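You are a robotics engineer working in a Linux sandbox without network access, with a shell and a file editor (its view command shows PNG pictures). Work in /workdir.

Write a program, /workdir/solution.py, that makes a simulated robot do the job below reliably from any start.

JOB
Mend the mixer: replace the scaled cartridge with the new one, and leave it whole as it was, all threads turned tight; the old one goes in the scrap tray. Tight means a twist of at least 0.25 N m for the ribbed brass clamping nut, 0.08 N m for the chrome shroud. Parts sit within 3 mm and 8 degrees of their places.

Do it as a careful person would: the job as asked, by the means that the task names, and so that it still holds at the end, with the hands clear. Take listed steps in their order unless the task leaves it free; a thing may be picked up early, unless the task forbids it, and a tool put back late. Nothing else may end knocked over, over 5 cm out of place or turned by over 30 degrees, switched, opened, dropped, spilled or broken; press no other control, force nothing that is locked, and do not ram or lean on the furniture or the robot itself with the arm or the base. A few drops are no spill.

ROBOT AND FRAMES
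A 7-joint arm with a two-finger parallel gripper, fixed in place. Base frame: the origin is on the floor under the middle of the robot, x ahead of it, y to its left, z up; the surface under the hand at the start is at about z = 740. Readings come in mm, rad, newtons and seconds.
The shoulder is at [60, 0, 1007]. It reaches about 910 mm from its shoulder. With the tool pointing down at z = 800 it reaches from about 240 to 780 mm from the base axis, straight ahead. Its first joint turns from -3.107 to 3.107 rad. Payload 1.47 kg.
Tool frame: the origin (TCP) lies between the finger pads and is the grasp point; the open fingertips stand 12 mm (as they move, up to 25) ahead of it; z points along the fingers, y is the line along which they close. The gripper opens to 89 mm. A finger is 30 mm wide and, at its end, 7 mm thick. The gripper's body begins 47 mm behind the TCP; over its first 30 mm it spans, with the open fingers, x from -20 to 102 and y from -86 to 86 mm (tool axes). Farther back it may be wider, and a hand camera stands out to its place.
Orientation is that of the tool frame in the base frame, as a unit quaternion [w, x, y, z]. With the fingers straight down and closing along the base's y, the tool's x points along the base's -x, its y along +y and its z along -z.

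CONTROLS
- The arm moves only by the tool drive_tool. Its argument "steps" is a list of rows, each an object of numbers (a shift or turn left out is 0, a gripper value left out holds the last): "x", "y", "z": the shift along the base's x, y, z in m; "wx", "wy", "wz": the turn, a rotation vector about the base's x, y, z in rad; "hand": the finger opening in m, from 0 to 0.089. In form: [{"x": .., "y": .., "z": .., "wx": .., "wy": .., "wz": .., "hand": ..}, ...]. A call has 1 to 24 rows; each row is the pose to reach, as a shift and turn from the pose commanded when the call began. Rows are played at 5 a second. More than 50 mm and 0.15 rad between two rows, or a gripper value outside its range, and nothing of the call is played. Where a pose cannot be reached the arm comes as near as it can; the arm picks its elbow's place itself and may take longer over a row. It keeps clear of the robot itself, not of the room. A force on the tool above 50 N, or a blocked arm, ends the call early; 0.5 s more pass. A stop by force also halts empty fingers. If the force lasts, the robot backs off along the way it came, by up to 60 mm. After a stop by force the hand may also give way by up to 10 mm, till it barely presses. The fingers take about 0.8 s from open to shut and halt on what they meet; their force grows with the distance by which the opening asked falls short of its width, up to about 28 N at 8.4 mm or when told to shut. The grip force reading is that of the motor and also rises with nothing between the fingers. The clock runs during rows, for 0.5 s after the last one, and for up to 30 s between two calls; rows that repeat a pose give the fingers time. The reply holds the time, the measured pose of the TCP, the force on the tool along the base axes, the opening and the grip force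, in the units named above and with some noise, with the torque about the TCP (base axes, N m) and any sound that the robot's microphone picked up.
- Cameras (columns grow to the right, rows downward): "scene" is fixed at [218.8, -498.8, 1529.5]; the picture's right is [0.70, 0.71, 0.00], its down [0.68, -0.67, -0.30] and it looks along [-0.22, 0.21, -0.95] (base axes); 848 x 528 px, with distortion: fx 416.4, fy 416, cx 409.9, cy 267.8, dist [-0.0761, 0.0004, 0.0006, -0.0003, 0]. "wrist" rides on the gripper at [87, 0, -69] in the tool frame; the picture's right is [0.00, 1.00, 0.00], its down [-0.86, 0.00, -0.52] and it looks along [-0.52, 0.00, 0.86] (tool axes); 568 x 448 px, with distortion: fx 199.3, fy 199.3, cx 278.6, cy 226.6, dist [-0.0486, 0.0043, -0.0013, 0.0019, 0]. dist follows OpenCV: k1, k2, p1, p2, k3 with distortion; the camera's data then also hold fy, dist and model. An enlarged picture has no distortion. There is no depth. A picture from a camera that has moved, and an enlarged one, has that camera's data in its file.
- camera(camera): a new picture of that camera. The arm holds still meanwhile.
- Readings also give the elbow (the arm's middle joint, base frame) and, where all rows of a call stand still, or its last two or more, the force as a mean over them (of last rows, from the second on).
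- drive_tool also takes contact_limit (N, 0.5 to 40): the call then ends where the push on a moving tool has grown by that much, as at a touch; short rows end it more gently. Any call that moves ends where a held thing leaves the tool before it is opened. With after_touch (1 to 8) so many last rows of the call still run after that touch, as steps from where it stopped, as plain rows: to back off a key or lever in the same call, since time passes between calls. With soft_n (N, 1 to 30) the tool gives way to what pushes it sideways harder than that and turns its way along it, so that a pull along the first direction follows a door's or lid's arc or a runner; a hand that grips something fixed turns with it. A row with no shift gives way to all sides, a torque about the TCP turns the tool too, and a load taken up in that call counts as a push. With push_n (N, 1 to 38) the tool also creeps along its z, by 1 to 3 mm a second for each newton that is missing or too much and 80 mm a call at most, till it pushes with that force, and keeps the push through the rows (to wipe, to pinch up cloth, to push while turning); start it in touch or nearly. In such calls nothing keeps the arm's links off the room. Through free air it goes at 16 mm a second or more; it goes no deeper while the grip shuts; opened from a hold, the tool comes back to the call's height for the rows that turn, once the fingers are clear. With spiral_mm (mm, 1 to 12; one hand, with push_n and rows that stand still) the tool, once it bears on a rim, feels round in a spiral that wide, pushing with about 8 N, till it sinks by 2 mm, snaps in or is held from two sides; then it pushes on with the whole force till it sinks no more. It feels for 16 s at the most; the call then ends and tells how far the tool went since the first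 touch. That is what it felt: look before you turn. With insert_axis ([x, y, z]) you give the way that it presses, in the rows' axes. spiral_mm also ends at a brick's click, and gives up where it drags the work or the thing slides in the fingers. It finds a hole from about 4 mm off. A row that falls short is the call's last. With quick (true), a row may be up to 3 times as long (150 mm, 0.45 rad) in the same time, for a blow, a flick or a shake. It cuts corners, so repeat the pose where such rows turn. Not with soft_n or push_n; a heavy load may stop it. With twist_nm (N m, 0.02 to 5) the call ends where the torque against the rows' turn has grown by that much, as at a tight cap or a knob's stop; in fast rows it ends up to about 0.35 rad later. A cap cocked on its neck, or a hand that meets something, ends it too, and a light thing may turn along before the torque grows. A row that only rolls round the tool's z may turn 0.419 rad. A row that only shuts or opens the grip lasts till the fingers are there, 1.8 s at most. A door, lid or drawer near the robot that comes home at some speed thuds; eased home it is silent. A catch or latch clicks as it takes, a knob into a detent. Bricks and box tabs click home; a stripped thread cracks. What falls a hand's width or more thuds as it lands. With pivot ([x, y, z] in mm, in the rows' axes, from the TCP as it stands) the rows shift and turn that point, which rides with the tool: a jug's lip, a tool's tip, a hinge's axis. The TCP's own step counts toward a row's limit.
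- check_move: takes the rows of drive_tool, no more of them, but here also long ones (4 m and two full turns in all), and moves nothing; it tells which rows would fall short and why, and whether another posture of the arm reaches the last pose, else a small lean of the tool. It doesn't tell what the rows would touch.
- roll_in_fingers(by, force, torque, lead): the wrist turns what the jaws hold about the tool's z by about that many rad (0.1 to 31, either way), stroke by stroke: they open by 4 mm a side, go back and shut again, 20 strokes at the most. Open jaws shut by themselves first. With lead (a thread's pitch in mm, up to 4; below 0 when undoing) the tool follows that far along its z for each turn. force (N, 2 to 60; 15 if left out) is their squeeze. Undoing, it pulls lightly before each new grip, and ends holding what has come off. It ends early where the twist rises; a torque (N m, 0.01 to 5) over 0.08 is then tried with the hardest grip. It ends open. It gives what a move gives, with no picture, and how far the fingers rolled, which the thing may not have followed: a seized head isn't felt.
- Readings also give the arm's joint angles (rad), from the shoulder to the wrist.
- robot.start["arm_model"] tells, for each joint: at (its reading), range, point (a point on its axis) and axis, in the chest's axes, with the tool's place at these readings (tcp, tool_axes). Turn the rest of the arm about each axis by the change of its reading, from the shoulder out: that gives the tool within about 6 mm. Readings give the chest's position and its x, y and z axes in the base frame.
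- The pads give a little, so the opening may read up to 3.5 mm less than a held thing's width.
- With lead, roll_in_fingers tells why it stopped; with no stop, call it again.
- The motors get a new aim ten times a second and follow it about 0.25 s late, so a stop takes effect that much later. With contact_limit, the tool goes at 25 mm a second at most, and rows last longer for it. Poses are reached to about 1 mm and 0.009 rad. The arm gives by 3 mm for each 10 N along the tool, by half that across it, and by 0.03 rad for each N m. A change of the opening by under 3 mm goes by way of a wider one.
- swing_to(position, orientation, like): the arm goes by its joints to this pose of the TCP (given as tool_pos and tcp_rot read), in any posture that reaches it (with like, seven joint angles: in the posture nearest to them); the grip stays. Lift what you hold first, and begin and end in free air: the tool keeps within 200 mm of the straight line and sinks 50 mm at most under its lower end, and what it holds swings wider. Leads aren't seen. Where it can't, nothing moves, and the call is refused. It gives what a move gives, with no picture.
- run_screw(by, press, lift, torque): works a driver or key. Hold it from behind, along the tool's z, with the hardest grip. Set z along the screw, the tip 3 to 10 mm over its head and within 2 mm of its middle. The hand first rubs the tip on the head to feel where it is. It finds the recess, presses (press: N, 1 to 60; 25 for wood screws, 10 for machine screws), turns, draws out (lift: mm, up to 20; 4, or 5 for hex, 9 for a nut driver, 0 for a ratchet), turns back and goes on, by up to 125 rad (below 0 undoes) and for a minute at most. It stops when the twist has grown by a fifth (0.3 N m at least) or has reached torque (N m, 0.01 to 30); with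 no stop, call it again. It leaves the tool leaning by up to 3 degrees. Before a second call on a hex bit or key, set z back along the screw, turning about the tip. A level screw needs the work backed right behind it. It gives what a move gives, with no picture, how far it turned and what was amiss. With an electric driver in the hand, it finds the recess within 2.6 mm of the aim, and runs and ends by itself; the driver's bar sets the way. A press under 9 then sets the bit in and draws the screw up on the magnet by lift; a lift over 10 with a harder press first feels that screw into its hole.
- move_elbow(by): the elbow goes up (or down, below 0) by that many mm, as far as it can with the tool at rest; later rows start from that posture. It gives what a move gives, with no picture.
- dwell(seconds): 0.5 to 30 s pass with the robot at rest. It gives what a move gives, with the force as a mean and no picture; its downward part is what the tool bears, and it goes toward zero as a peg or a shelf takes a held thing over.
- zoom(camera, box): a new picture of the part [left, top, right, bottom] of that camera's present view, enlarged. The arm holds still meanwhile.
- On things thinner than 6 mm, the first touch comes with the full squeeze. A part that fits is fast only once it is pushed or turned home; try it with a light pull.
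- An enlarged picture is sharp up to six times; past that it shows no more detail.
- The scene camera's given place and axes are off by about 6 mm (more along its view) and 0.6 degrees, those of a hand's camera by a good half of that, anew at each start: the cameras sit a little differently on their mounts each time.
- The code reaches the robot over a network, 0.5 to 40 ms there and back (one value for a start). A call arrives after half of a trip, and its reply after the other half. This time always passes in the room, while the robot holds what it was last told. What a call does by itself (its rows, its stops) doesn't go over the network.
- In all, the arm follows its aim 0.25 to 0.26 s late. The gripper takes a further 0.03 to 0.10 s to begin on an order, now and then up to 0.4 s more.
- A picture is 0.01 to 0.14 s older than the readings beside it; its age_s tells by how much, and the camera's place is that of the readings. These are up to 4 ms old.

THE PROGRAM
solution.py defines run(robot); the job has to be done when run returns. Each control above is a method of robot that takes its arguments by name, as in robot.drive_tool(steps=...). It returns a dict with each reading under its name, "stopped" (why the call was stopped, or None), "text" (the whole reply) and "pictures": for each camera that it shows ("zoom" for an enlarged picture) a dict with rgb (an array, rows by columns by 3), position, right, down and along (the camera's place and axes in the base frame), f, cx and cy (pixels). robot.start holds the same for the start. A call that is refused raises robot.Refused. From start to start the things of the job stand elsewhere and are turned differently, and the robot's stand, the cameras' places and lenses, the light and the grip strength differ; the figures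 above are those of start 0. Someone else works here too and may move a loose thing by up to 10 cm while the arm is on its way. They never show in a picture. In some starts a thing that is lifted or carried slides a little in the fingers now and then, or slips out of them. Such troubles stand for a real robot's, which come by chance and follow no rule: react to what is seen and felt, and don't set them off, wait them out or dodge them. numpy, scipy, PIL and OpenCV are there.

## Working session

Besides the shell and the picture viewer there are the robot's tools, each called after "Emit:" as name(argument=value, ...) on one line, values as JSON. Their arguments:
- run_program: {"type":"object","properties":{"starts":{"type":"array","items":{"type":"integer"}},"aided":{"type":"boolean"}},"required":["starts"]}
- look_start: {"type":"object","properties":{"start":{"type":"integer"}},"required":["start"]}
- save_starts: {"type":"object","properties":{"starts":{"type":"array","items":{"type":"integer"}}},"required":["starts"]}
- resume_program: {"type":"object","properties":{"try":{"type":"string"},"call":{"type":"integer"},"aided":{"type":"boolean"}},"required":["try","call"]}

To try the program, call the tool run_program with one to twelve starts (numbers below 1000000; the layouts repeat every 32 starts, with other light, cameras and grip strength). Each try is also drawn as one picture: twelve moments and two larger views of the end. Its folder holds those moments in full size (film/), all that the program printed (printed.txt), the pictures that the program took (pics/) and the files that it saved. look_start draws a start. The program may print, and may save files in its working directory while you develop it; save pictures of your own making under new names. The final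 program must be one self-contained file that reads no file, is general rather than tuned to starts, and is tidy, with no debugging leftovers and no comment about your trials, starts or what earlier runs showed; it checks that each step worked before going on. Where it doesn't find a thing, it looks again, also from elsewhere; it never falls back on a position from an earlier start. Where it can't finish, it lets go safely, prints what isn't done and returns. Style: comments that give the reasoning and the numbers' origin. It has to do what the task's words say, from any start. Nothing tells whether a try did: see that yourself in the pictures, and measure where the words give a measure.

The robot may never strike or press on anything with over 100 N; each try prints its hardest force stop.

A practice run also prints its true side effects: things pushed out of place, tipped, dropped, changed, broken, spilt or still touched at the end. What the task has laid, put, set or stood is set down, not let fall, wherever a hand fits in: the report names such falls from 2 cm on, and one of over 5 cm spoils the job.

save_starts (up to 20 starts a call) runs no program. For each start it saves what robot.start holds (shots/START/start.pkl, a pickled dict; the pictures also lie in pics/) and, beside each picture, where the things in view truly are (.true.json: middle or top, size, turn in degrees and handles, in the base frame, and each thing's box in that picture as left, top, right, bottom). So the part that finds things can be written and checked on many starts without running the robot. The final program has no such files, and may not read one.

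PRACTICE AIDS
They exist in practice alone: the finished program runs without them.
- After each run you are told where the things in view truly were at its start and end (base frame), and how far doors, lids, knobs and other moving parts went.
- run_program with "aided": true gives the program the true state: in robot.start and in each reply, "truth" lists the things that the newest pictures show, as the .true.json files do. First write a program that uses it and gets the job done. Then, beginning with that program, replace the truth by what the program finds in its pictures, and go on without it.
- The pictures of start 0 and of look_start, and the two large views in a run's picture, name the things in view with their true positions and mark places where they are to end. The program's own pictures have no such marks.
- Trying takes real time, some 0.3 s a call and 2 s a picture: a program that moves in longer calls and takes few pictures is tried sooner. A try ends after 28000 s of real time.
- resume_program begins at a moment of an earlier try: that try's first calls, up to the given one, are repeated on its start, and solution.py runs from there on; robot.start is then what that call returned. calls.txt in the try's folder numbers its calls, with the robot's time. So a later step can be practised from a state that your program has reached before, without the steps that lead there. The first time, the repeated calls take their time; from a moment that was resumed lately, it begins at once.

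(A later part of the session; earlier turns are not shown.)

View /workdir/v/survey0.png

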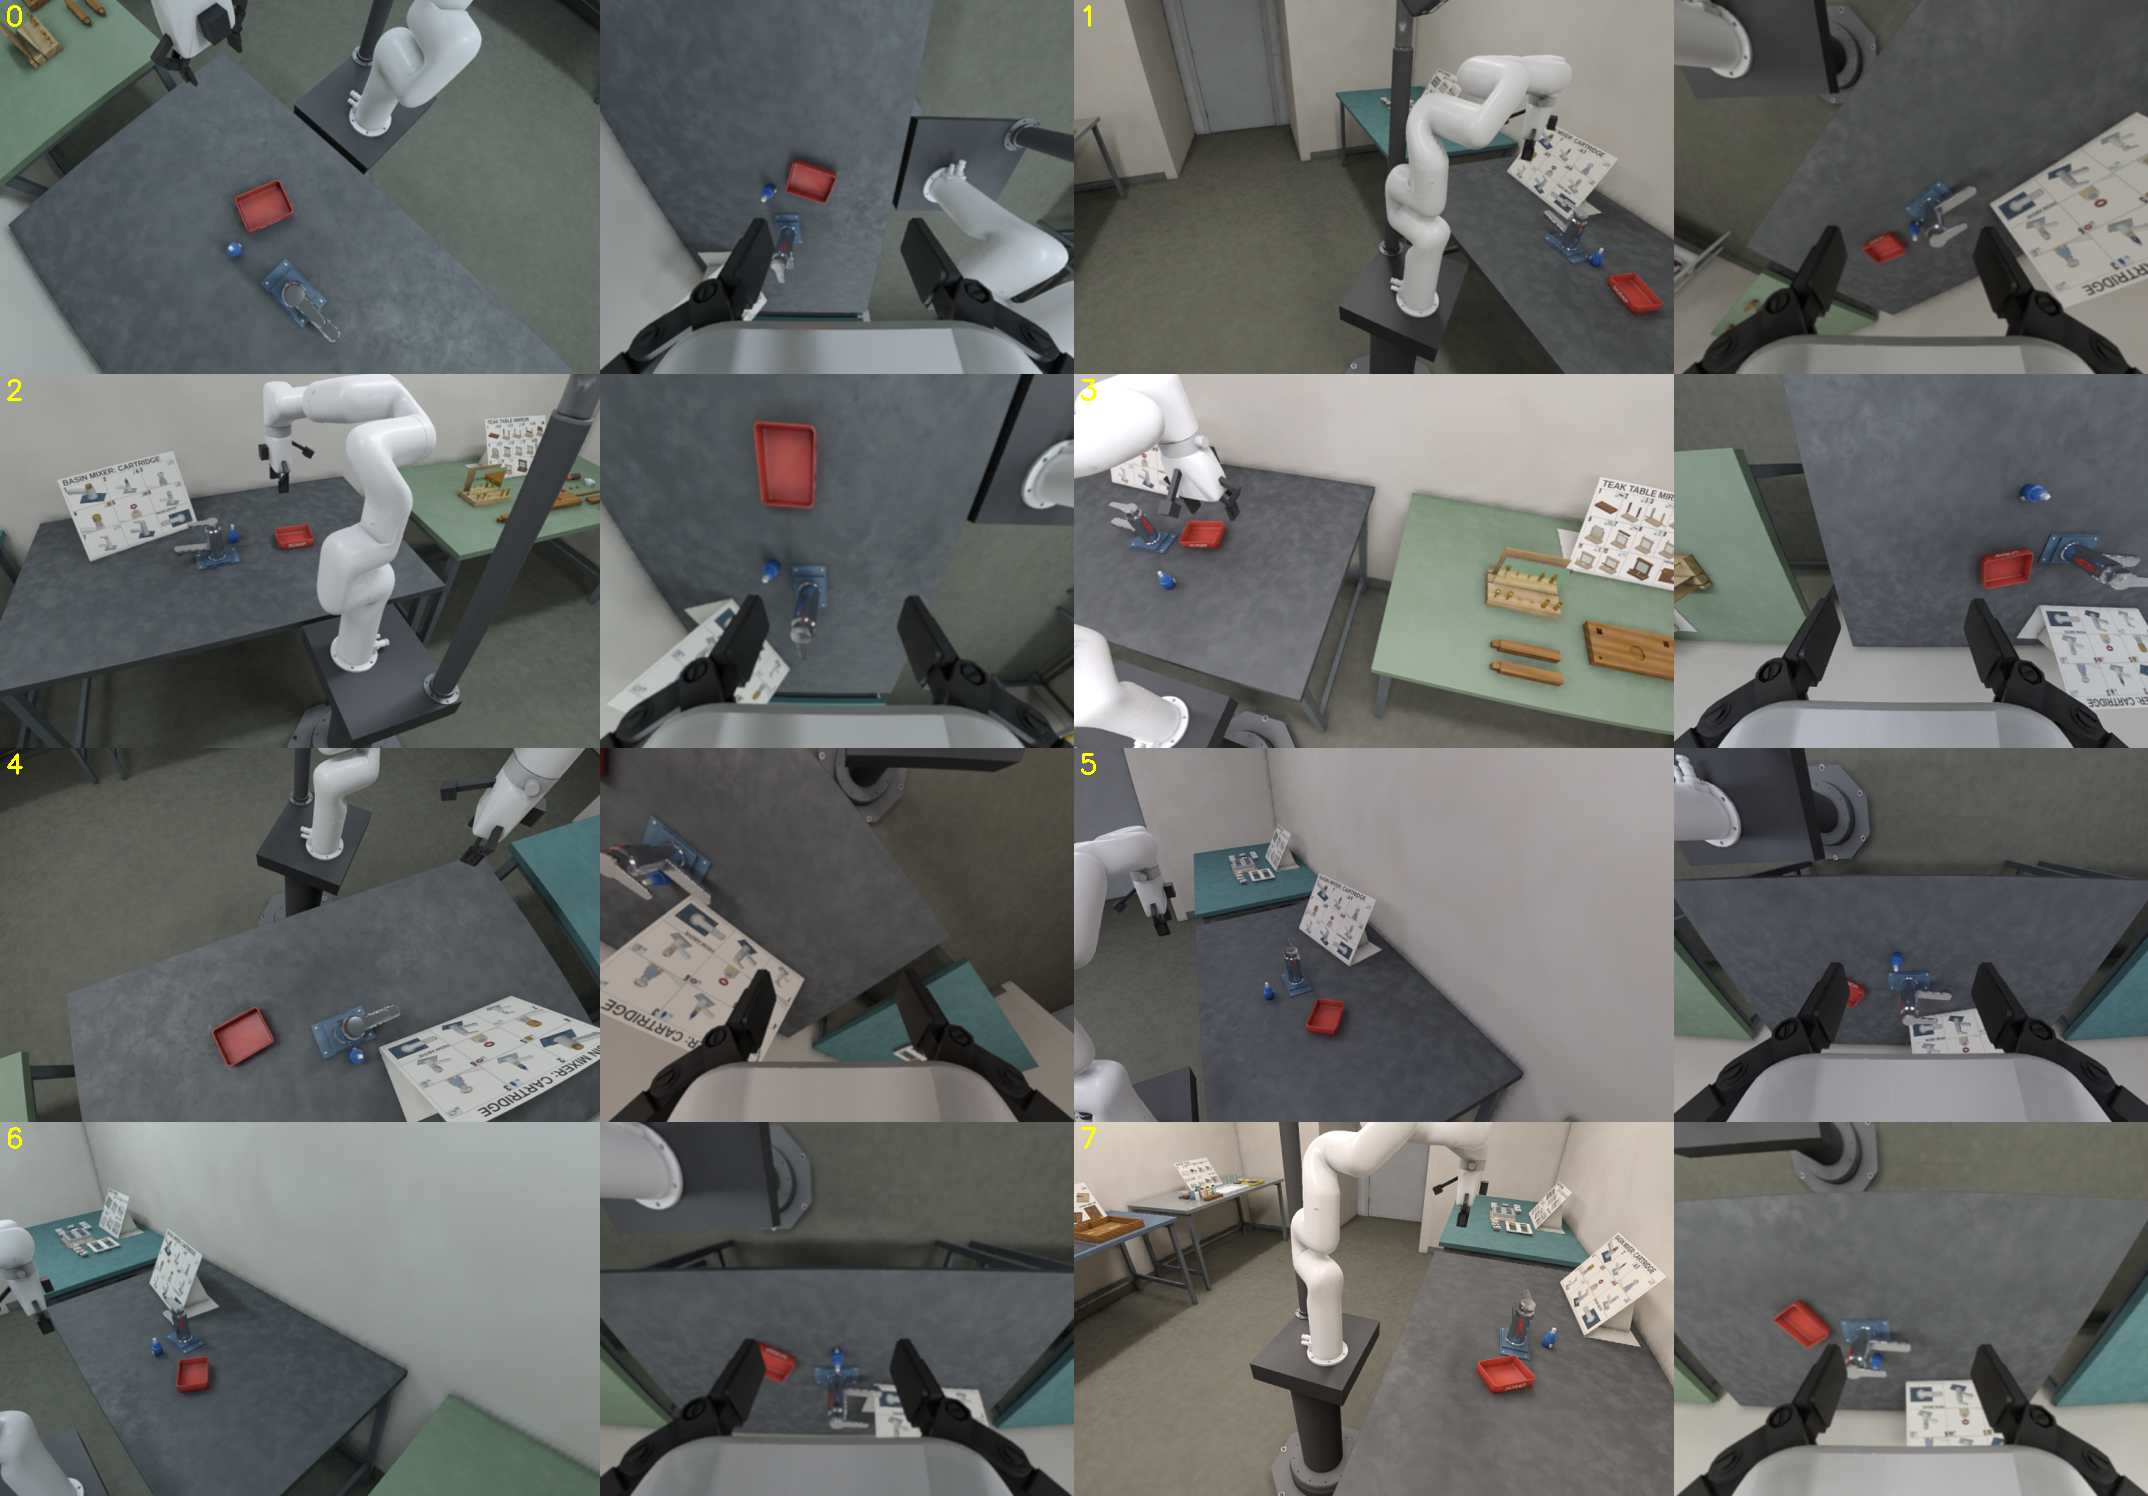

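View /workdir/v/survey2.png

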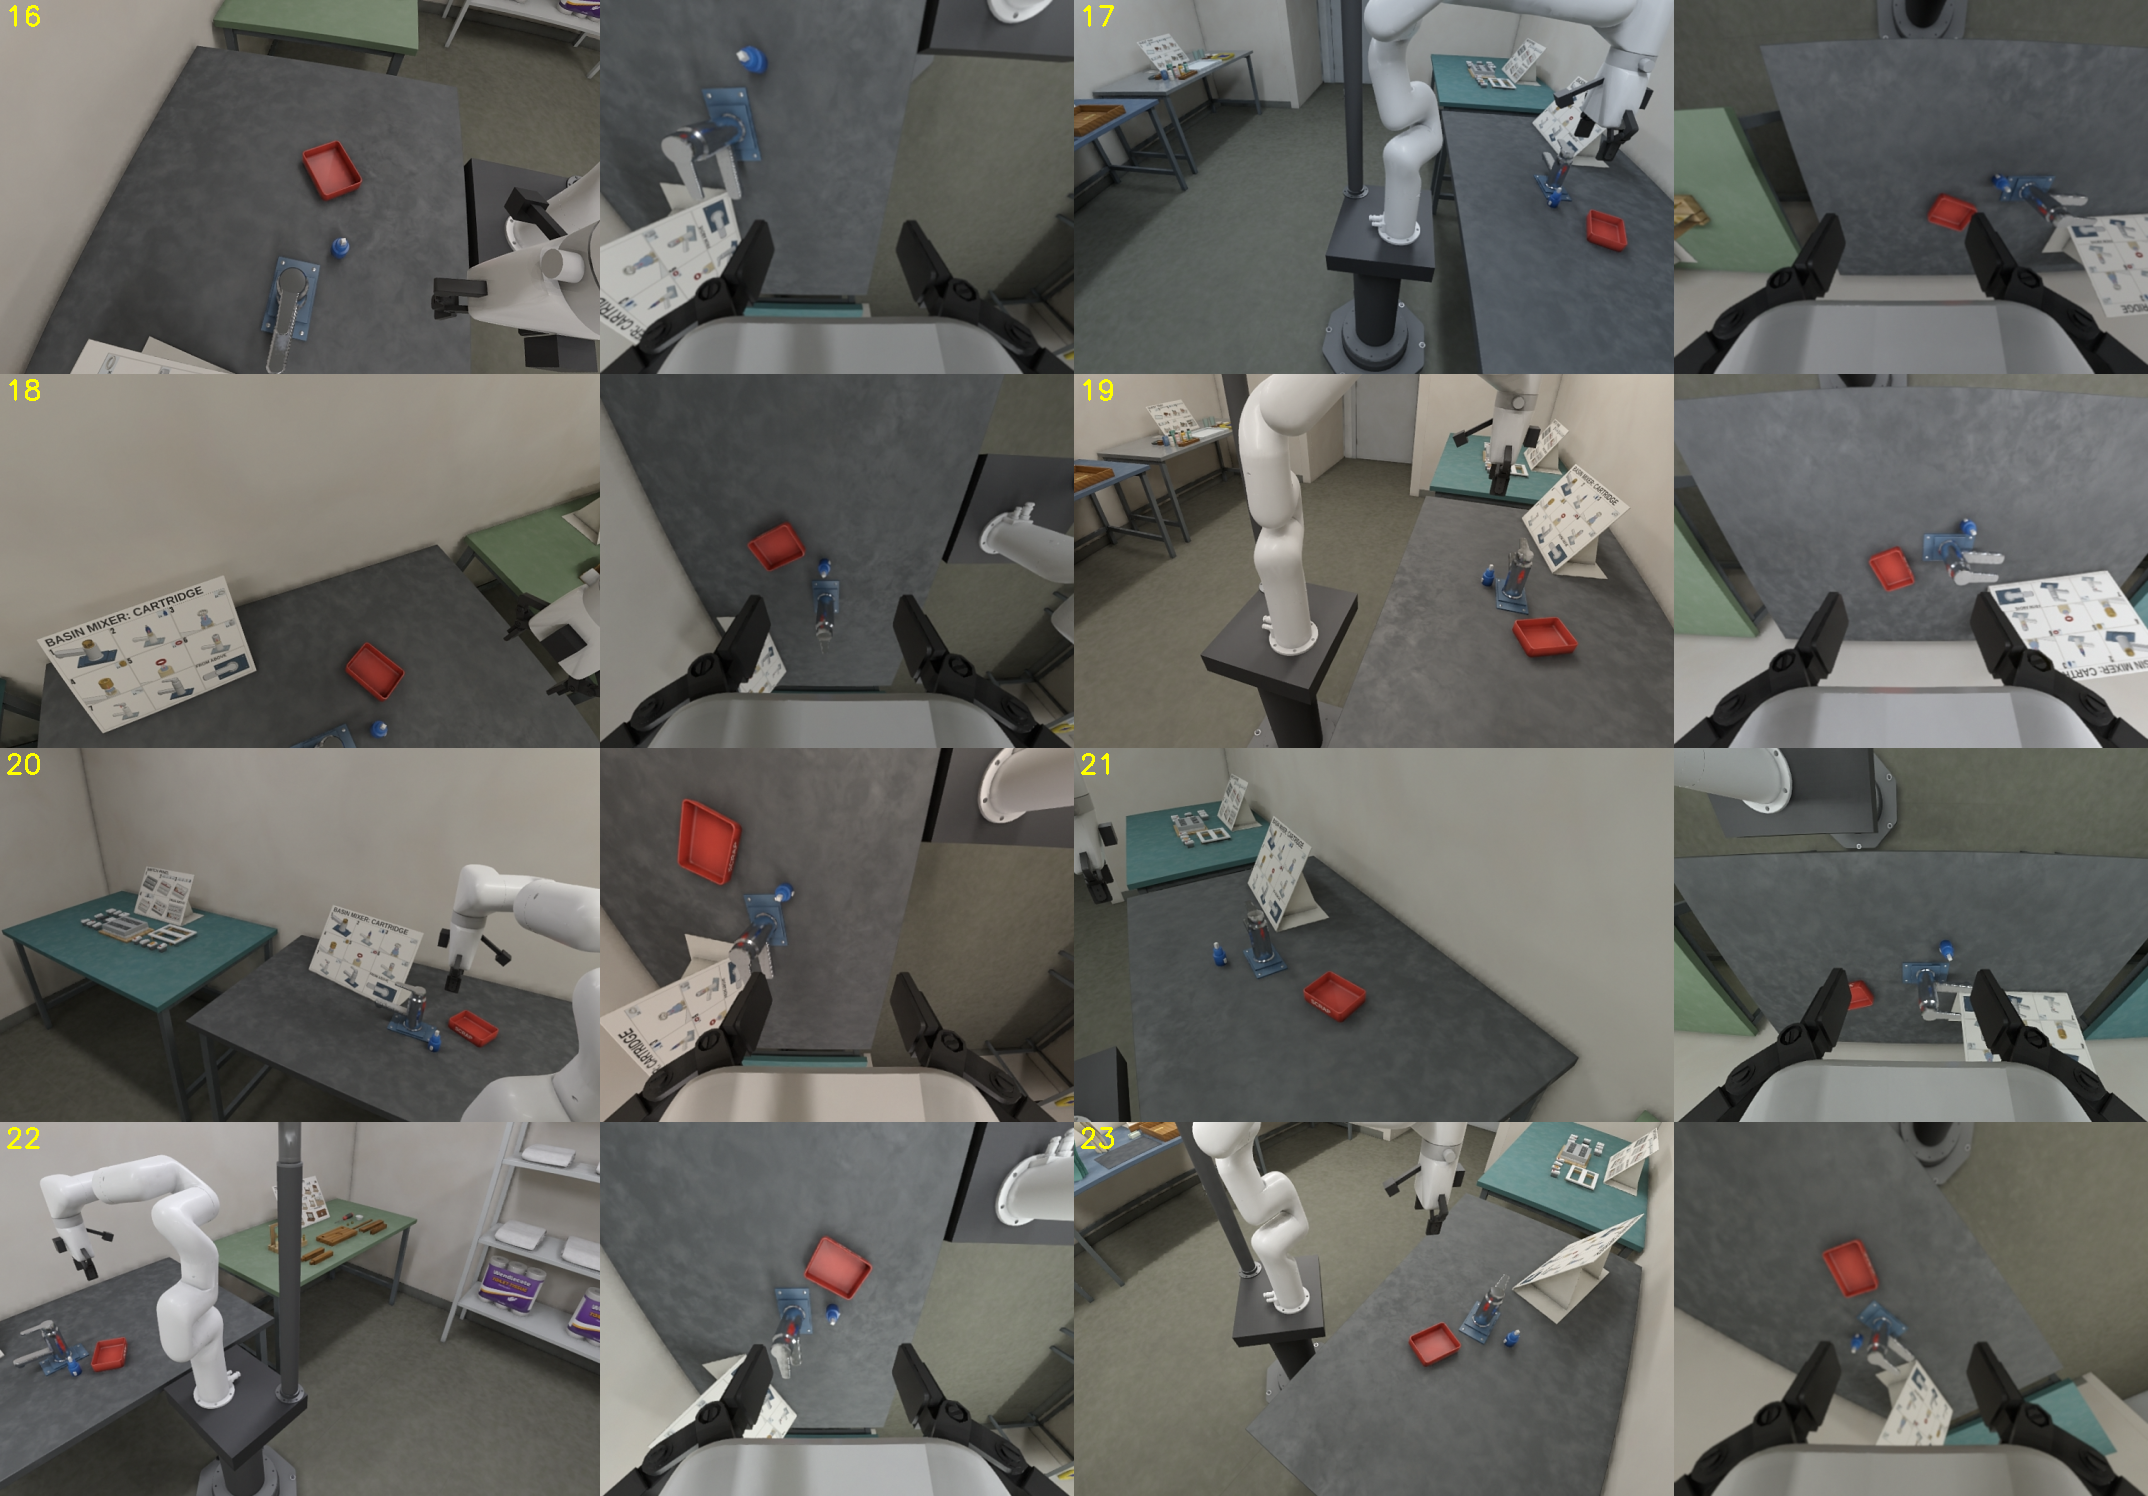

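```bash
cd /workdir; cat > solution.py <<'E'
import numpy as np, cv2
def proj(p,P):
    d=np.array(P,float)-p['position']; x=d@p['right']/(d@p['along']); y=d@p['down']/(d@p['along'])
    k=p['dist']; r=x*x+y*y; s=1+k[0]*r+k[1]*r*r
    return p['cx']+p['f']*x*s, p['cy']+p['f']*y*s
def run(robot):
    p=robot.start['pictures']['scene']
    T={t['name']:t for t in robot.start['truth']}
    print(robot.start['truth'])
    if abs(p['position'][1]+503)<4:
        for b in ([50,280,370,510],[50,330,190,430],[150,310,290,410],[220,290,360,390],[90,400,230,510],[160,380,300,480],[240,370,380,470]):
            r=robot.zoom(camera='scene',box=b); print(r['text'], {k:(v if k!='rgb' else v.shape) for k,v in r['pictures']['zoom'].items()})
    else:
        for n,w in (('chrome shroud',70),('new cartridge',35)):
            u,v=proj(p,T[n]['centre'])
            r=robot.zoom(camera='scene',box=[int(u-w),int(v-w*0.7),int(u+w),int(v+w*.9)]); print(r['text'], {k:(v if k!='rgb' else v.shape) for k,v in r['pictures']['zoom'].items()})
E
```

```text
(no output)
```

Emit:
run_program(starts=[18,2,16], aided=true)

```text
start 18: the program ran to its end; ended at 0 s after 7 calls; force stops 0; side effects: none; picture: runs/004_start18/film.png
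truly, at the start (base frame, mm): new cartridge middle [158.0, -515.0, 776.0], turned -144.0 degrees; chrome mixer lever middle [329.0, -515.0, 891.0], turned -180.0 degrees; chrome shroud middle [300.0, -515.0, 847.0], turned 180.0 degrees; scrap top [96.0, -648.0, 744.0], turned -64.0 degrees; scrap tray middle [96.0, -648.0, 757.0], turned -64.0 degrees
truly, at the end (base frame, mm): new cartridge middle [158.0, -515.0, 776.0], turned -144.0 degrees; chrome mixer lever middle [329.0, -515.0, 891.0], turned -180.0 degrees; chrome shroud middle [300.0, -515.0, 847.0], turned 180.0 degrees; scrap top [96.0, -648.0, 744.0], turned -64.0 degrees; scrap tray middle [96.0, -648.0, 757.0], turned -64.0 degrees
ame': 'chrome shroud', 'centre': [300.0, -515.0, 847.0], 'size': [53.0, 53.0, 54.0], 'yaw': 180.0, 'tilt': 0, 'foot_top_z': [820.0, 875.0]}, {'name': 'scrap', 'top': [96.0, -648.0, 744.0], 'size': [124.0, 94.0], 'yaw': -64.0}, {'name': 'scrap tray', 'centre': [96.0, -648.0, 757.0], 'size': [130.0, 100.0, 35.0], 'yaw': -64.0, 'tilt': 0, 'foot_top_z': [740.0, 775.0]}]
2.02 times; it has an f, cx and cy of its own {'position': array([ 398.8, -503.5, 1530.5]), 'right': array([-0.9393,  0.3431,  0.    ]), 'down': array([ 0.2653,  0.7264, -0.634 ]), 'along': array([-0.2175, -0.5955, -0.7733]), 'f': 803.5, 'cx': 873.9, 'cy': -24.8, 'age_s': 0.042, 'rgb': (527, 848, 3)}
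4.62 times; it has an f, cx and cy of its own {'position': array([ 398.8, -503.5, 1530.5]), 'right': array([-0.9393,  0.3431,  0.    ]), 'down': array([ 0.2653,  0.7264, -0.634 ]), 'along': array([-0.2175, -0.5955, -0.7733]), 'f': 1837.7, 'cx': 1858.1, 'cy': -295.4, 'age_s': 0.015, 'rgb': (527, 848, 3)}
4.95 times; it has an f, cx and cy of its own {'position': array([ 398.8, -503.5, 1530.5]), 'right': array([-0.9393,  0.3431,  0.    ]), 'down': array([ 0.2653,  0.7264, -0.634 ]), 'along': array([-0.2175, -0.5955, -0.7733]), 'f': 1966.6, 'cx': 1396.0, 'cy': -210.4, 'age_s': 0.021, 'rgb': (527, 848, 3)}
5.10 times; it has an f, cx and cy of its own {'position': array([ 398.8, -503.5, 1530.5]), 'right': array([-0.9393,  0.3431,  0.    ]), 'down': array([ 0.2653,  0.7264, -0.634 ]), 'along': array([-0.2175, -0.5955, -0.7733]), 'f': 2028.8, 'cx': 1048.4, 'cy': -113.4, 'age_s': 0.038, 'rgb': (527, 848, 3)}
4.02 times; it has an f, cx and cy of its own {'position': array([ 398.8, -503.5, 1530.5]), 'right': array([-0.9393,  0.3431,  0.    ]), 'down': array([ 0.2653,  0.7264, -0.634 ]), 'along': array([-0.2175, -0.5955, -0.7733]), 'f': 1597.3, 'cx': 1501.8, 'cy': -545.0, 'age_s': 0.025, 'rgb': (527, 848, 3)}
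4.73 times; it has an f, cx and cy of its own {'position': array([ 398.8, -503.5, 1530.5]), 'right': array([-0.9393,  0.3431,  0.    ]), 'down': array([ 0.2653,  0.7264, -0.634 ]), 'along': array([-0.2175, -0.5955, -0.7733]), 'f': 1879.3, 'cx': 1312.9, 'cy': -537.3, 'age_s': 0.021, 'rgb': (527, 848, 3)}
4.93 times; it has an f, cx and cy of its own {'position': array([ 398.8, -503.5, 1530.5]), 'right': array([-0.9393,  0.3431,  0.    ]), 'down': array([ 0.2653,  0.7264, -0.634 ]), 'along': array([-0.2175, -0.5955, -0.7733]), 'f': 1958.9, 'cx': 931.7, 'cy': -506.6, 'age_s': 0.028, 'rgb': (527, 848, 3)}

start 2: the program ran to its end; ended at 0 s after 2 calls; force stops 0; side effects: none; picture: runs/004_start2/film.png
truly, at the start (base frame, mm): new cartridge middle [274.0, -606.0, 776.0], turned -1.0 degrees; chrome mixer lever middle [379.0, -515.0, 891.0], turned -180.0 degrees; chrome shroud middle [350.0, -515.0, 847.0], turned 180.0 degrees; scrap top [57.0, -535.0, 744.0], turned 175.0 degrees; scrap tray middle [57.0, -535.0, 757.0], turned 175.0 degrees
truly, at the end (base frame, mm): new cartridge middle [274.0, -606.0, 776.0], turned -1.0 degrees; chrome mixer lever middle [379.0, -515.0, 891.0], turned -180.0 degrees; chrome shroud middle [350.0, -515.0, 847.0], turned 180.0 degrees; scrap top [57.0, -535.0, 744.0], turned 175.0 degrees; scrap tray middle [57.0, -535.0, 757.0], turned 175.0 degrees
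[{'name': 'new cartridge', 'centre': [274.0, -606.0, 776.0], 'size': [35.0, 38.0, 72.0], 'yaw': -1.0, 'tilt': 0, 'foot_top_z': [740.0, 812.0]}, {'name': 'chrome mixer lever', 'centre': [379.0, -515.0, 891.0], 'size': [101.0, 43.0, 31.0], 'yaw': -180.0, 'tilt': 3, 'foot_top_z': [872.0, 909.0]}, {'name': 'chrome shroud', 'centre': [350.0, -515.0, 847.0], 'size': [53.0, 53.0, 54.0], 'yaw': 180.0, 'tilt': 0, 'foot_top_z': [820.0, 875.0]}, {'name': 'scrap', 'top': [57.0, -535.0, 744.0], 'size': [124.0, 94.0], 'yaw': 175.0}, {'name': 'scrap tray', 'centre': [57.0, -535.0, 757.0], 'size': [130.0, 100.0, 35.0], 'yaw': 175.0, 'tilt': 0, 'foot_top_z': [740.0, 775.0]}]
4.64 times; it has an f, cx and cy of its own {'position': array([ 398.7,  495.7, 1531.3]), 'right': array([-0.9539,  0.3001,  0.    ]), 'down': array([ 0.1953,  0.6208, -0.7593]), 'along': array([-0.2279, -0.7243, -0.6508]), 'f': 2325.5, 'cx': 929.9, 'cy': 464.9, 'age_s': 0.112, 'rgb': (527, 848, 3)}
9.33 times; it has an f, cx and cy of its own {'position': array([ 398.7,  495.7, 1531.3]), 'right': array([-0.9539,  0.3001,  0.    ]), 'down': array([ 0.1953,  0.6208, -0.7593]), 'along': array([-0.2279, -0.7243, -0.6508]), 'f': 4673.8, 'cx': 1181.7, 'cy': 712.0, 'age_s': 0.105, 'rgb': (527, 848, 3)}

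start 16: the program ran to its end; ended at 0 s after 7 calls; force stops 0; side effects: none; picture: runs/004_start16/film.png
truly, at the start (base frame, mm): new cartridge middle [183.0, -437.0, 776.0], turned -68.0 degrees; chrome mixer lever middle [329.0, -515.0, 891.0], turned -180.0 degrees; chrome shroud middle [300.0, -515.0, 847.0], turned 180.0 degrees; scrap top [-3.0, -485.0, 744.0], turned -145.0 degrees
truly, at the end (base frame, mm): new cartridge middle [183.0, -437.0, 776.0], turned -68.0 degrees; chrome mixer lever middle [329.0, -515.0, 891.0], turned -180.0 degrees; chrome shroud middle [300.0, -515.0, 847.0], turned 180.0 degrees; scrap top [-3.0, -485.0, 744.0], turned -145.0 degrees
ome mixer lever', 'centre': [329.0, -515.0, 891.0], 'size': [101.0, 43.0, 31.0], 'yaw': -180.0, 'tilt': 3, 'foot_top_z': [872.0, 909.0]}, {'name': 'chrome shroud', 'centre': [300.0, -515.0, 847.0], 'size': [53.0, 53.0, 54.0], 'yaw': 180.0, 'tilt': 0, 'foot_top_z': [820.0, 875.0]}, {'name': 'scrap', 'top': [-3.0, -485.0, 744.0], 'size': [124.0, 94.0], 'yaw': -145.0}]
2.07 times; it has an f, cx and cy of its own {'position': array([ 397.3, -500.6, 1369.9]), 'right': array([-0.2209,  0.9753,  0.    ]), 'down': array([ 0.8657,  0.196 , -0.4607]), 'along': array([-0.4493, -0.1018, -0.8876]), 'f': 891.1, 'cx': 875.4, 'cy': -25.3, 'age_s': 0.121, 'rgb': (527, 848, 3)}
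4.73 times; it has an f, cx and cy of its own {'position': array([ 397.3, -500.6, 1369.9]), 'right': array([-0.2209,  0.9753,  0.    ]), 'down': array([ 0.8657,  0.196 , -0.4607]), 'along': array([-0.4493, -0.1018, -0.8876]), 'f': 2036.2, 'cx': 1874.3, 'cy': -300.8, 'age_s': 0.114, 'rgb': (527, 848, 3)}
5.00 times; it has an f, cx and cy of its own {'position': array([ 397.3, -500.6, 1369.9]), 'right': array([-0.2209,  0.9753,  0.    ]), 'down': array([ 0.8657,  0.196 , -0.4607]), 'along': array([-0.4493, -0.1018, -0.8876]), 'f': 2153.2, 'cx': 1401.6, 'cy': -212.9, 'age_s': 0.097, 'rgb': (527, 848, 3)}
5.13 times; it has an f, cx and cy of its own {'position': array([ 397.3, -500.6, 1369.9]), 'right': array([-0.2209,  0.9753,  0.    ]), 'down': array([ 0.8657,  0.196 , -0.4607]), 'along': array([-0.4493, -0.1018, -0.8876]), 'f': 2207.2, 'cx': 1049.6, 'cy': -114.0, 'age_s': 0.114, 'rgb': (527, 848, 3)}
4.15 times; it has an f, cx and cy of its own {'position': array([ 397.3, -500.6, 1369.9]), 'right': array([-0.2209,  0.9753,  0.    ]), 'down': array([ 0.8657,  0.196 , -0.4607]), 'along': array([-0.4493, -0.1018, -0.8876]), 'f': 1785.1, 'cx': 1522.5, 'cy': -560.2, 'age_s': 0.107, 'rgb': (527, 848, 3)}
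4.81 times; it has an f, cx and cy of its own {'position': array([ 397.3, -500.6, 1369.9]), 'right': array([-0.2209,  0.9753,  0.    ]), 'down': array([ 0.8657,  0.196 , -0.4607]), 'along': array([-0.4493, -0.1018, -0.8876]), 'f': 2071.3, 'cx': 1322.4, 'cy': -546.0, 'age_s': 0.123, 'rgb': (527, 848, 3)}
4.98 times; it has an f, cx and cy of its own {'position': array([ 397.3, -500.6, 1369.9]), 'right': array([-0.2209,  0.9753,  0.    ]), 'down': array([ 0.8657,  0.196 , -0.4607]), 'along': array([-0.4493, -0.1018, -0.8876]), 'f': 2143.0, 'cx': 934.6, 'cy': -511.5, 'age_s': 0.107, 'rgb': (527, 848, 3)}
```

```bash
cd /workdir; ls runs/004_start18 runs/004_start18/pics runs/004_start2/pics; cat > mont.py <<'E'
import sys, cv2, numpy as np
def mont(files,out,cols=2,w=None,label=True):
    ims=[cv2.imread(f) if isinstance(f,str) else f for f in files]
    H,W=ims[0].shape[:2]
    if w: H=int(H*w/W); W=w
    o=[]
    for f,i in zip(files,ims):
        s=min(W/i.shape[1],H/i.shape[0]); j=cv2.resize(i,(int(i.shape[1]*s),int(i.shape[0]*s)),interpolation=cv2.INTER_AREA if s<1 else cv2.INTER_CUBIC)
        c=np.zeros((H,W,3),np.uint8); c[:j.shape[0],:j.shape[1]]=j
        if label and isinstance(f,str): cv2.putText(c,f.split('/')[-1][:-4] if label is True else f,(4,16),0,0.5,(0,255,255),1)
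        o.append(c)
    while len(o)%cols: o.append(np.zeros((H,W,3),np.uint8))
    cv2.imwrite(out,np.vstack([np.hstack(o[i:i+cols]) for i in range(0,len(o),cols)]))
if __name__=='__main__':
    mont(sys.argv[4:],sys.argv[1],int(sys.argv[2]),int(sys.argv[3]) or None)
E
python3 mont.py v/a.png 2 0 runs/004_start18/pics/00[2-7]_zoom.png; python3 mont.py v/b.png 2 0 runs/004_start2/pics/*_zoom.png
```

```text
runs/004_start18:
calls.txt
film
film.png
pics
printed.txt
solution.py

runs/004_start18/pics:
000_scene.json
000_scene.png
000_wrist.json
000_wrist.png
001_zoom.json
001_zoom.png
002_zoom.json
002_zoom.png
003_zoom.json
003_zoom.png
004_zoom.json
004_zoom.png
005_zoom.json
005_zoom.png
006_zoom.json
006_zoom.png
007_zoom.json
007_zoom.png

runs/004_start2/pics:
000_scene.json
000_scene.png
000_wrist.json
000_wrist.png
001_zoom.json
001_zoom.png
002_zoom.json
002_zoom.png
```

View /workdir/v/a.png

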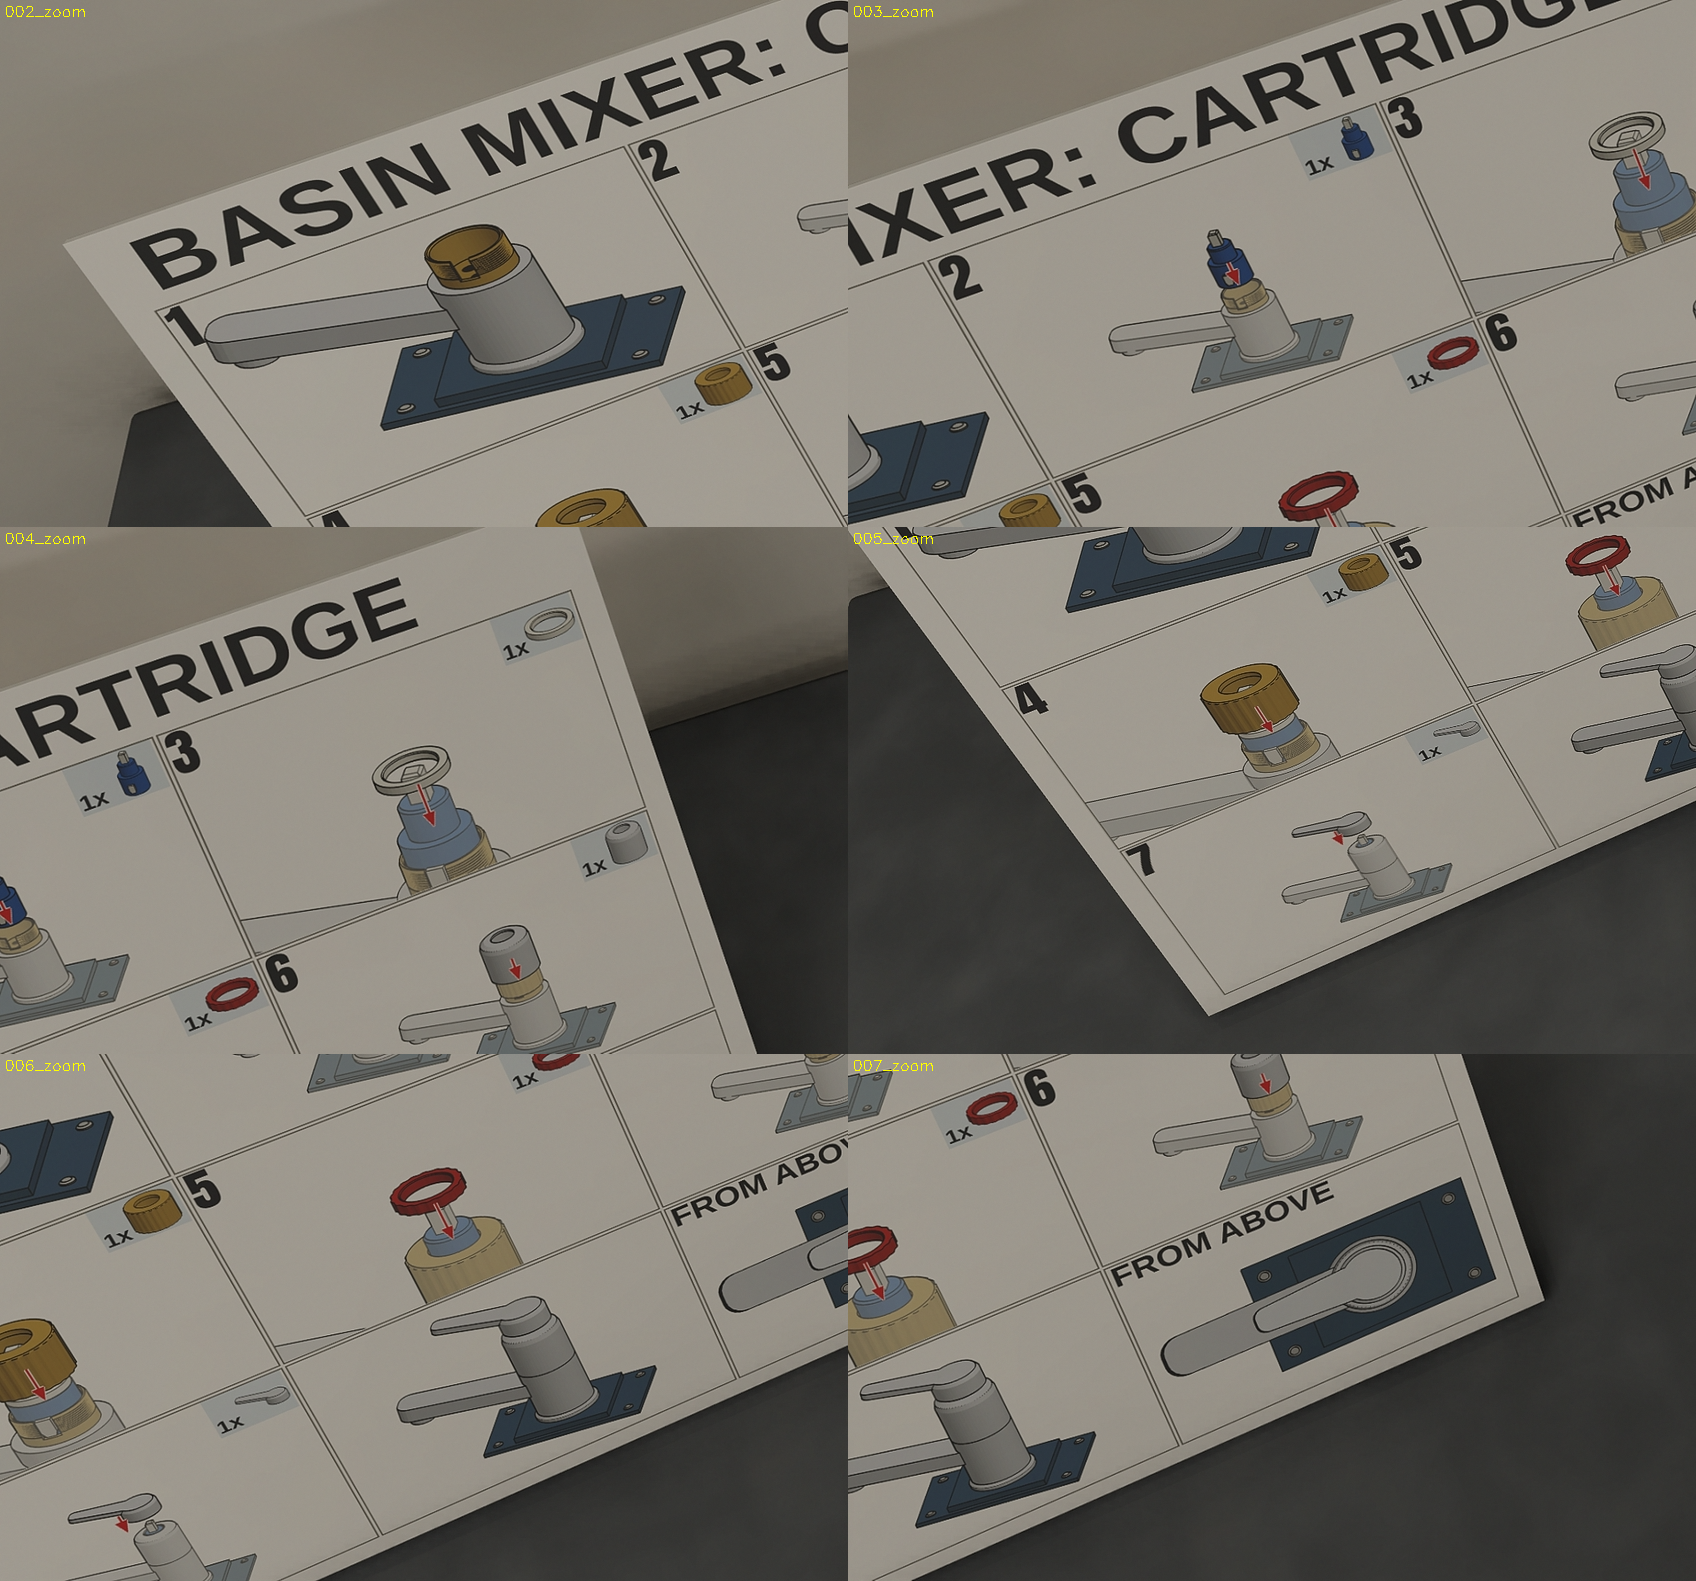

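View /workdir/v/b.png

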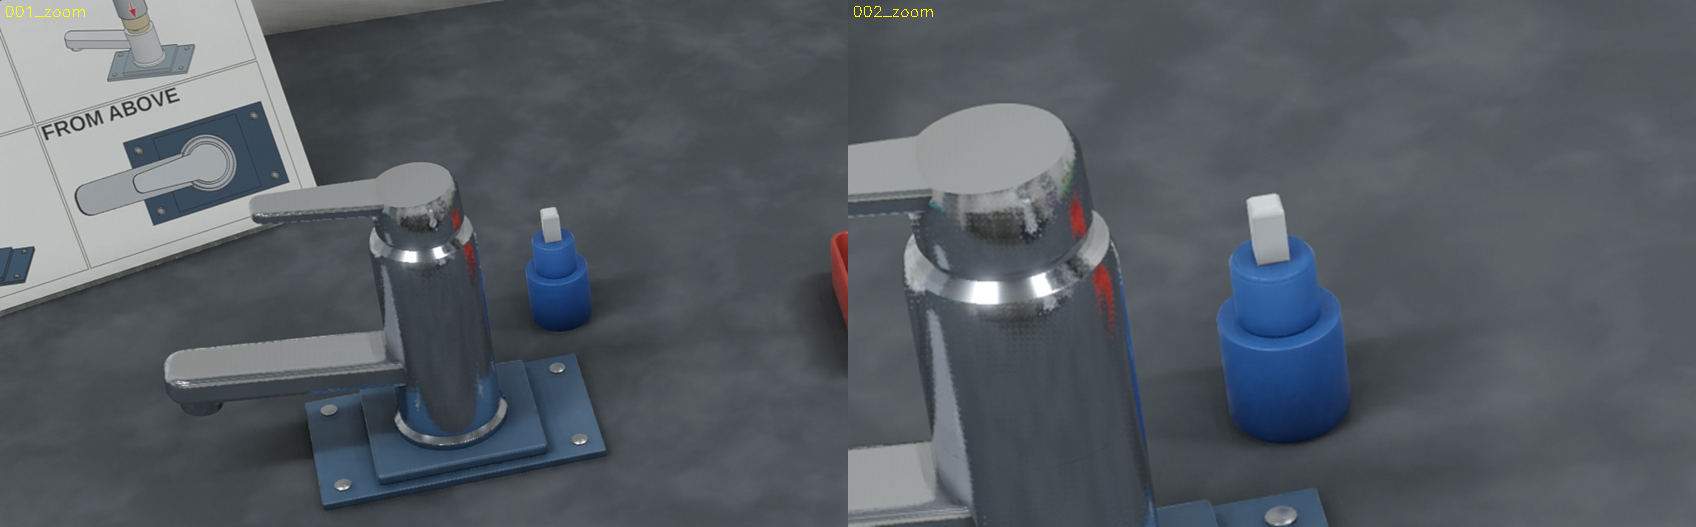

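```bash
cd /workdir
cat > devlib.py <<'E'
import numpy as np, cv2, math
from scipy.spatial.transform import Rotation as Rot
np.set_printoptions(precision=2,suppress=True,linewidth=160)
def down(psi):
    c,s=math.cos(psi),math.sin(psi)
    return np.array([[c,s,0],[s,-c,0],[0,0,-1.]])
def wrap(a): return (a+math.pi)%(2*math.pi)-math.pi
def proj(p,P):
    d=np.array(P,float)-p['position']; x=d@p['right']/(d@p['along']); y=d@p['down']/(d@p['along'])
    k=p.get('dist',[0]*5); r=x*x+y*y; s=1+k[0]*r+k[1]*r*r
    return p['cx']+p['f']*x*s, p['cy']+p['f']*y*s
class A:
    def __init__(s,robot):
        s.r=robot; s.take(robot.start); s.cp=s.p.copy(); s.cR=s.R.copy(); s.n=0
    def take(s,o):
        s.o=o
        if 'tool_pos' in o:
            s.p=np.array(o['tool_pos'],float); q=o['tcp_rot']; s.R=Rot.from_quat([q[1],q[2],q[3],q[0]]).as_matrix()
            s.F=np.array(o['ft_force']); s.T=np.array(o['ft_torque']); s.op=o['opening']; s.q=np.array(o['joint angles'])
        if 'truth' in o: s.truth={t['name']:t for t in o['truth']}
        return o
    @property
    def psi(s): return math.atan2(s.R[1,0],s.R[0,0])
    def log(s,tag=''):
        o=s.o
        extra=[l for l in o['text'].split('\n') if l.split(':')[0] not in ('clock','tool_pos','tcp_rot','ft_force','ft_torque','opening','finger_force','joint angles','elbow','chest position','chest axes')]
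        print(f"{tag} t={o.get('clock')} p={s.p} psi={math.degrees(s.psi):.1f} z={s.R[:2,2]*57.3} F={s.F} T={s.T} op={s.op} ff={o.get('finger_force')} j7={s.q[6]:.2f} st={o['stopped']} {extra}")
    def rows(s,steps,**kw):
        return s.take(s.r.drive_tool(steps=steps,**kw))
    def rel(s,d=(0,0,0),w=(0,0,0),hand=None,step=45,astep=0.14,hold=0,**kw):
        d=np.array(d,float); w=np.array(w,float)
        n=max(1,int(math.ceil(max(np.linalg.norm(d)/step,np.linalg.norm(w)/astep))))
        done=0
        while done<n:
            m=min(24-hold,n-done)
            st=[]
            for i in range(1,m+1):
                a=d*i/n/1000; b=w*i/n
                row=dict(x=a[0],y=a[1],z=a[2],wx=b[0],wy=b[1],wz=b[2])
                if hand is not None: row['hand']=hand/1000
                st.append({k:float(v) for k,v in row.items()})
            done+=m
            if done>=n: st+= [st[-1]]*hold
            o=s.rows(st,**kw)
            if o['stopped']: break
        return o
    def to(s,p,R=None,turn=None,fine=0,**kw):
        R=s.R if R is None else R
        for k in range(1+fine):
            w=Rot.from_matrix(R@s.R.T).as_rotvec()
            if k==0 and abs(w[2])>0.2:
                j7=s.q[6]+wrap(math.atan2(p[1],p[0]-60)-math.atan2(s.p[1],s.p[0]-60))-w[2]
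                if abs(j7)>3.1 and abs(w[2])>0.5:
                    w=np.array([0,0,w[2]-math.copysign(2*math.pi,w[2])])
            o=s.rel(np.array(p,float)-s.p,w,**kw)
            if o['stopped']: break
        return o
    def hand(s,mm,n=1):
        return s.rows([{'hand':mm/1000}]*n)
    def cam(s,c='wrist'):
        return s.take(s.r.camera(camera=c))['pictures'][c]
    def wristcam(s):
        p=dict(position=s.p+s.R@[87,0,-69],right=s.R@[0,1,0],down=s.R@[-.856,0,-.517],along=s.R@[-.517,0,.856],f=199.3,cx=278.6,cy=226.6,dist=[-.0486,.0043])
        return p
    def zoom(s,P,half,c=None):
        p=s.wristcam() if c is None else c
        u,v=proj(p,P); h=half*p['f']/((np.array(P)-p['position'])@p['along'])
        W,H=(568,448) if c is None else (848,528)
        hw=h*W/H
        box=[int(max(0,u-hw)),int(max(0,v-h)),int(min(W,u+hw)),int(min(H,v+h))]
        return s.take(s.r.zoom(camera='wrist' if c is None else 'scene',box=box))['pictures']['zoom']
    def tr(s):
        for n,t in s.truth.items(): print('   ',n,{k:v for k,v in t.items() if k not in('name','box')})
E
cat > exp.py <<'E'
def run(robot):
    a=A(robot); a.log('start')
    M=np.array([350,-515,0.])
    # fingertip offsets on the table
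    o=a.to([200,-400,900],down(math.radians(0)),fine=1); a.log('over'); print(o.keys(), o['pictures'].keys()); print(o['text'])
    for op in (89,70,55,45,35,25,10,0):
        a.to([200,-400,772],down(0),hand=op,hold=3); a.log(f'pre {op}')
        a.rel([0,0,-26],step=2,contact_limit=3); a.log('touch')
        a.take(robot.dwell(seconds=0.5)); a.log('dwell')
    a.to([200,-400,1000],down(0),hand=89)
    a.to(M+[0,0,980],down(0),fine=1); a.log('above')
    a.cam(); a.zoom(M+[0,0,880],70)
    a.to(M+[0,0,980],down(math.radians(-90)),fine=1); a.log('above')
    a.cam(); a.zoom(M+[0,0,880],70)
    a.to(M+[0,0,980],down(math.radians(-180)),fine=1); a.log('above')
    a.cam(); a.zoom(M+[0,0,880],70)
    a.tr()
E
cat devlib.py exp.py > solution.py
```

```text
(no output)
```

Emit:
run_program(starts=[2], aided=true)

```text
start 2: the program ran to its end; ended at 53 s after 39 calls; force stops 0; side effects: none; picture: runs/005_start2/film.png
truly, at the start (base frame, mm): new cartridge middle [274.0, -606.0, 776.0], turned -1.0 degrees; chrome mixer lever middle [379.0, -515.0, 891.0], turned -180.0 degrees; chrome shroud middle [350.0, -515.0, 847.0], turned 180.0 degrees; scrap top [57.0, -535.0, 744.0], turned 175.0 degrees; scrap tray middle [57.0, -535.0, 757.0], turned 175.0 degrees
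truly, at the end (base frame, mm): new cartridge middle [274.0, -606.0, 776.0], turned -1.0 degrees; chrome mixer lever middle [379.0, -515.0, 891.0], turned -180.0 degrees; chrome shroud middle [350.0, -515.0, 847.0], turned 180.0 degrees; scrap top [57.0, -535.0, 744.0], turned 175.0 degrees; scrap tray middle [57.0, -535.0, 757.0], turned 175.0 degrees; leaflet middle [622.0, -788.0, 873.0], turned -164.0 degrees
the commanded pose now lies on the row's line, as far along as the tool got"]
dwell t=36.5 p=[ 199.8 -400.4  765.3] psi=0.2 z=[-0.    0.34] F=[ 0.5  0.4 -0.2] T=[-0.03  0.04 -0.05] op=10.0 ff=0.1 j7=-1.26 st=None ['mean force: [-0.16, 0.15, 0.23]']
pre 0 t=37.9 p=[ 200.3 -399.9  772.2] psi=-0.2 z=[-0.   -0.11] F=[-0.1  0.2  1. ] T=[ 0.01 -0.02 -0.01] op=0.3 ff=21.4 j7=-1.25 st=None ['mean force: [0.08, 0.03, -0.06]', "joints allow a turn about the tool's z of: [5.061, -1.92]"]
touch t=39.5 p=[ 200.1 -400.1  764.4] psi=-0.2 z=[-0.   -0.11] F=[-0.6 -0.3  0.1] T=[ 0.01  0.04 -0.04] op=0.3 ff=21.8 j7=-1.25 st=stopped in row 6: the force on the tool changed by as much as was asked; the commanded pose now lies on the row's line, as far along as the tool got ["joints allow a turn about the tool's z of: [5.061, -1.92]", "stopped in row 6: the force on the tool changed by as much as was asked; the commanded pose now lies on the row's line, as far along as the tool got"]
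dwell t=40.5 p=[ 200.1 -400.1  764.4] psi=-0.2 z=[-0.   -0.11] F=[-0.4  0.1  0.7] T=[ 0.02  0.02 -0.01] op=0.3 ff=21.6 j7=-1.25 st=None ['mean force: [0.09, 0.02, 0.17]']
above t=46.0 p=[ 350.2 -515.3  978.7] psi=0.0 z=[0.   0.11] F=[-0.7  0.1 -0.1] T=[ 0.01  0.   -0.04] op=88.7 ff=0.0 j7=-1.05 st=None ["joints allow a turn about the tool's z of: [4.363, -2.094]"]
above t=49.7 p=[ 348.8 -514.8  980.7] psi=-89.8 z=[ 0.   -0.16] F=[-0.2 -0.8 -0.1] T=[-0.04  0.01  0.  ] op=88.7 ff=0.0 j7=0.45 st=None ["joints allow a turn about the tool's z of: [2.793, -3.665]"]
above t=53.4 p=[ 349.8 -515.1  979.4] psi=180.0 z=[0.23 0.34] F=[-0.8  0.5  0.1] T=[-0.01  0.01  0.01] op=88.7 ff=0.1 j7=1.97 st=None ["joints allow a turn about the tool's z of: [1.222, -5.236]"]
    new cartridge {'centre': [274.0, -606.0, 776.0], 'size': [35.0, 38.0, 72.0], 'yaw': -1.0, 'tilt': 0, 'foot_top_z': [740.0, 812.0]}
    chrome mixer lever {'centre': [379.0, -515.0, 891.0], 'size': [101.0, 43.0, 31.0], 'yaw': -180.0, 'tilt': 3, 'foot_top_z': [872.0, 909.0]}
    chrome shroud {'centre': [350.0, -515.0, 847.0], 'size': [53.0, 53.0, 54.0], 'yaw': 180.0, 'tilt': 0, 'foot_top_z': [820.0, 875.0]}
    scrap {'top': [57.0, -535.0, 744.0], 'size': [124.0, 94.0], 'yaw': 175.0}
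    scrap tray {'centre': [57.0, -535.0, 757.0], 'size': [130.0, 100.0, 35.0], 'yaw': 175.0, 'tilt': 0, 'foot_top_z': [740.0, 775.0]}
    leaflet {'centre': [622.0, -788.0, 873.0], 'size': [420.0, 193.0, 265.0], 'yaw': -164.0, 'tilt': 0, 'foot_top_z': [740.0, 1005.0]}
```

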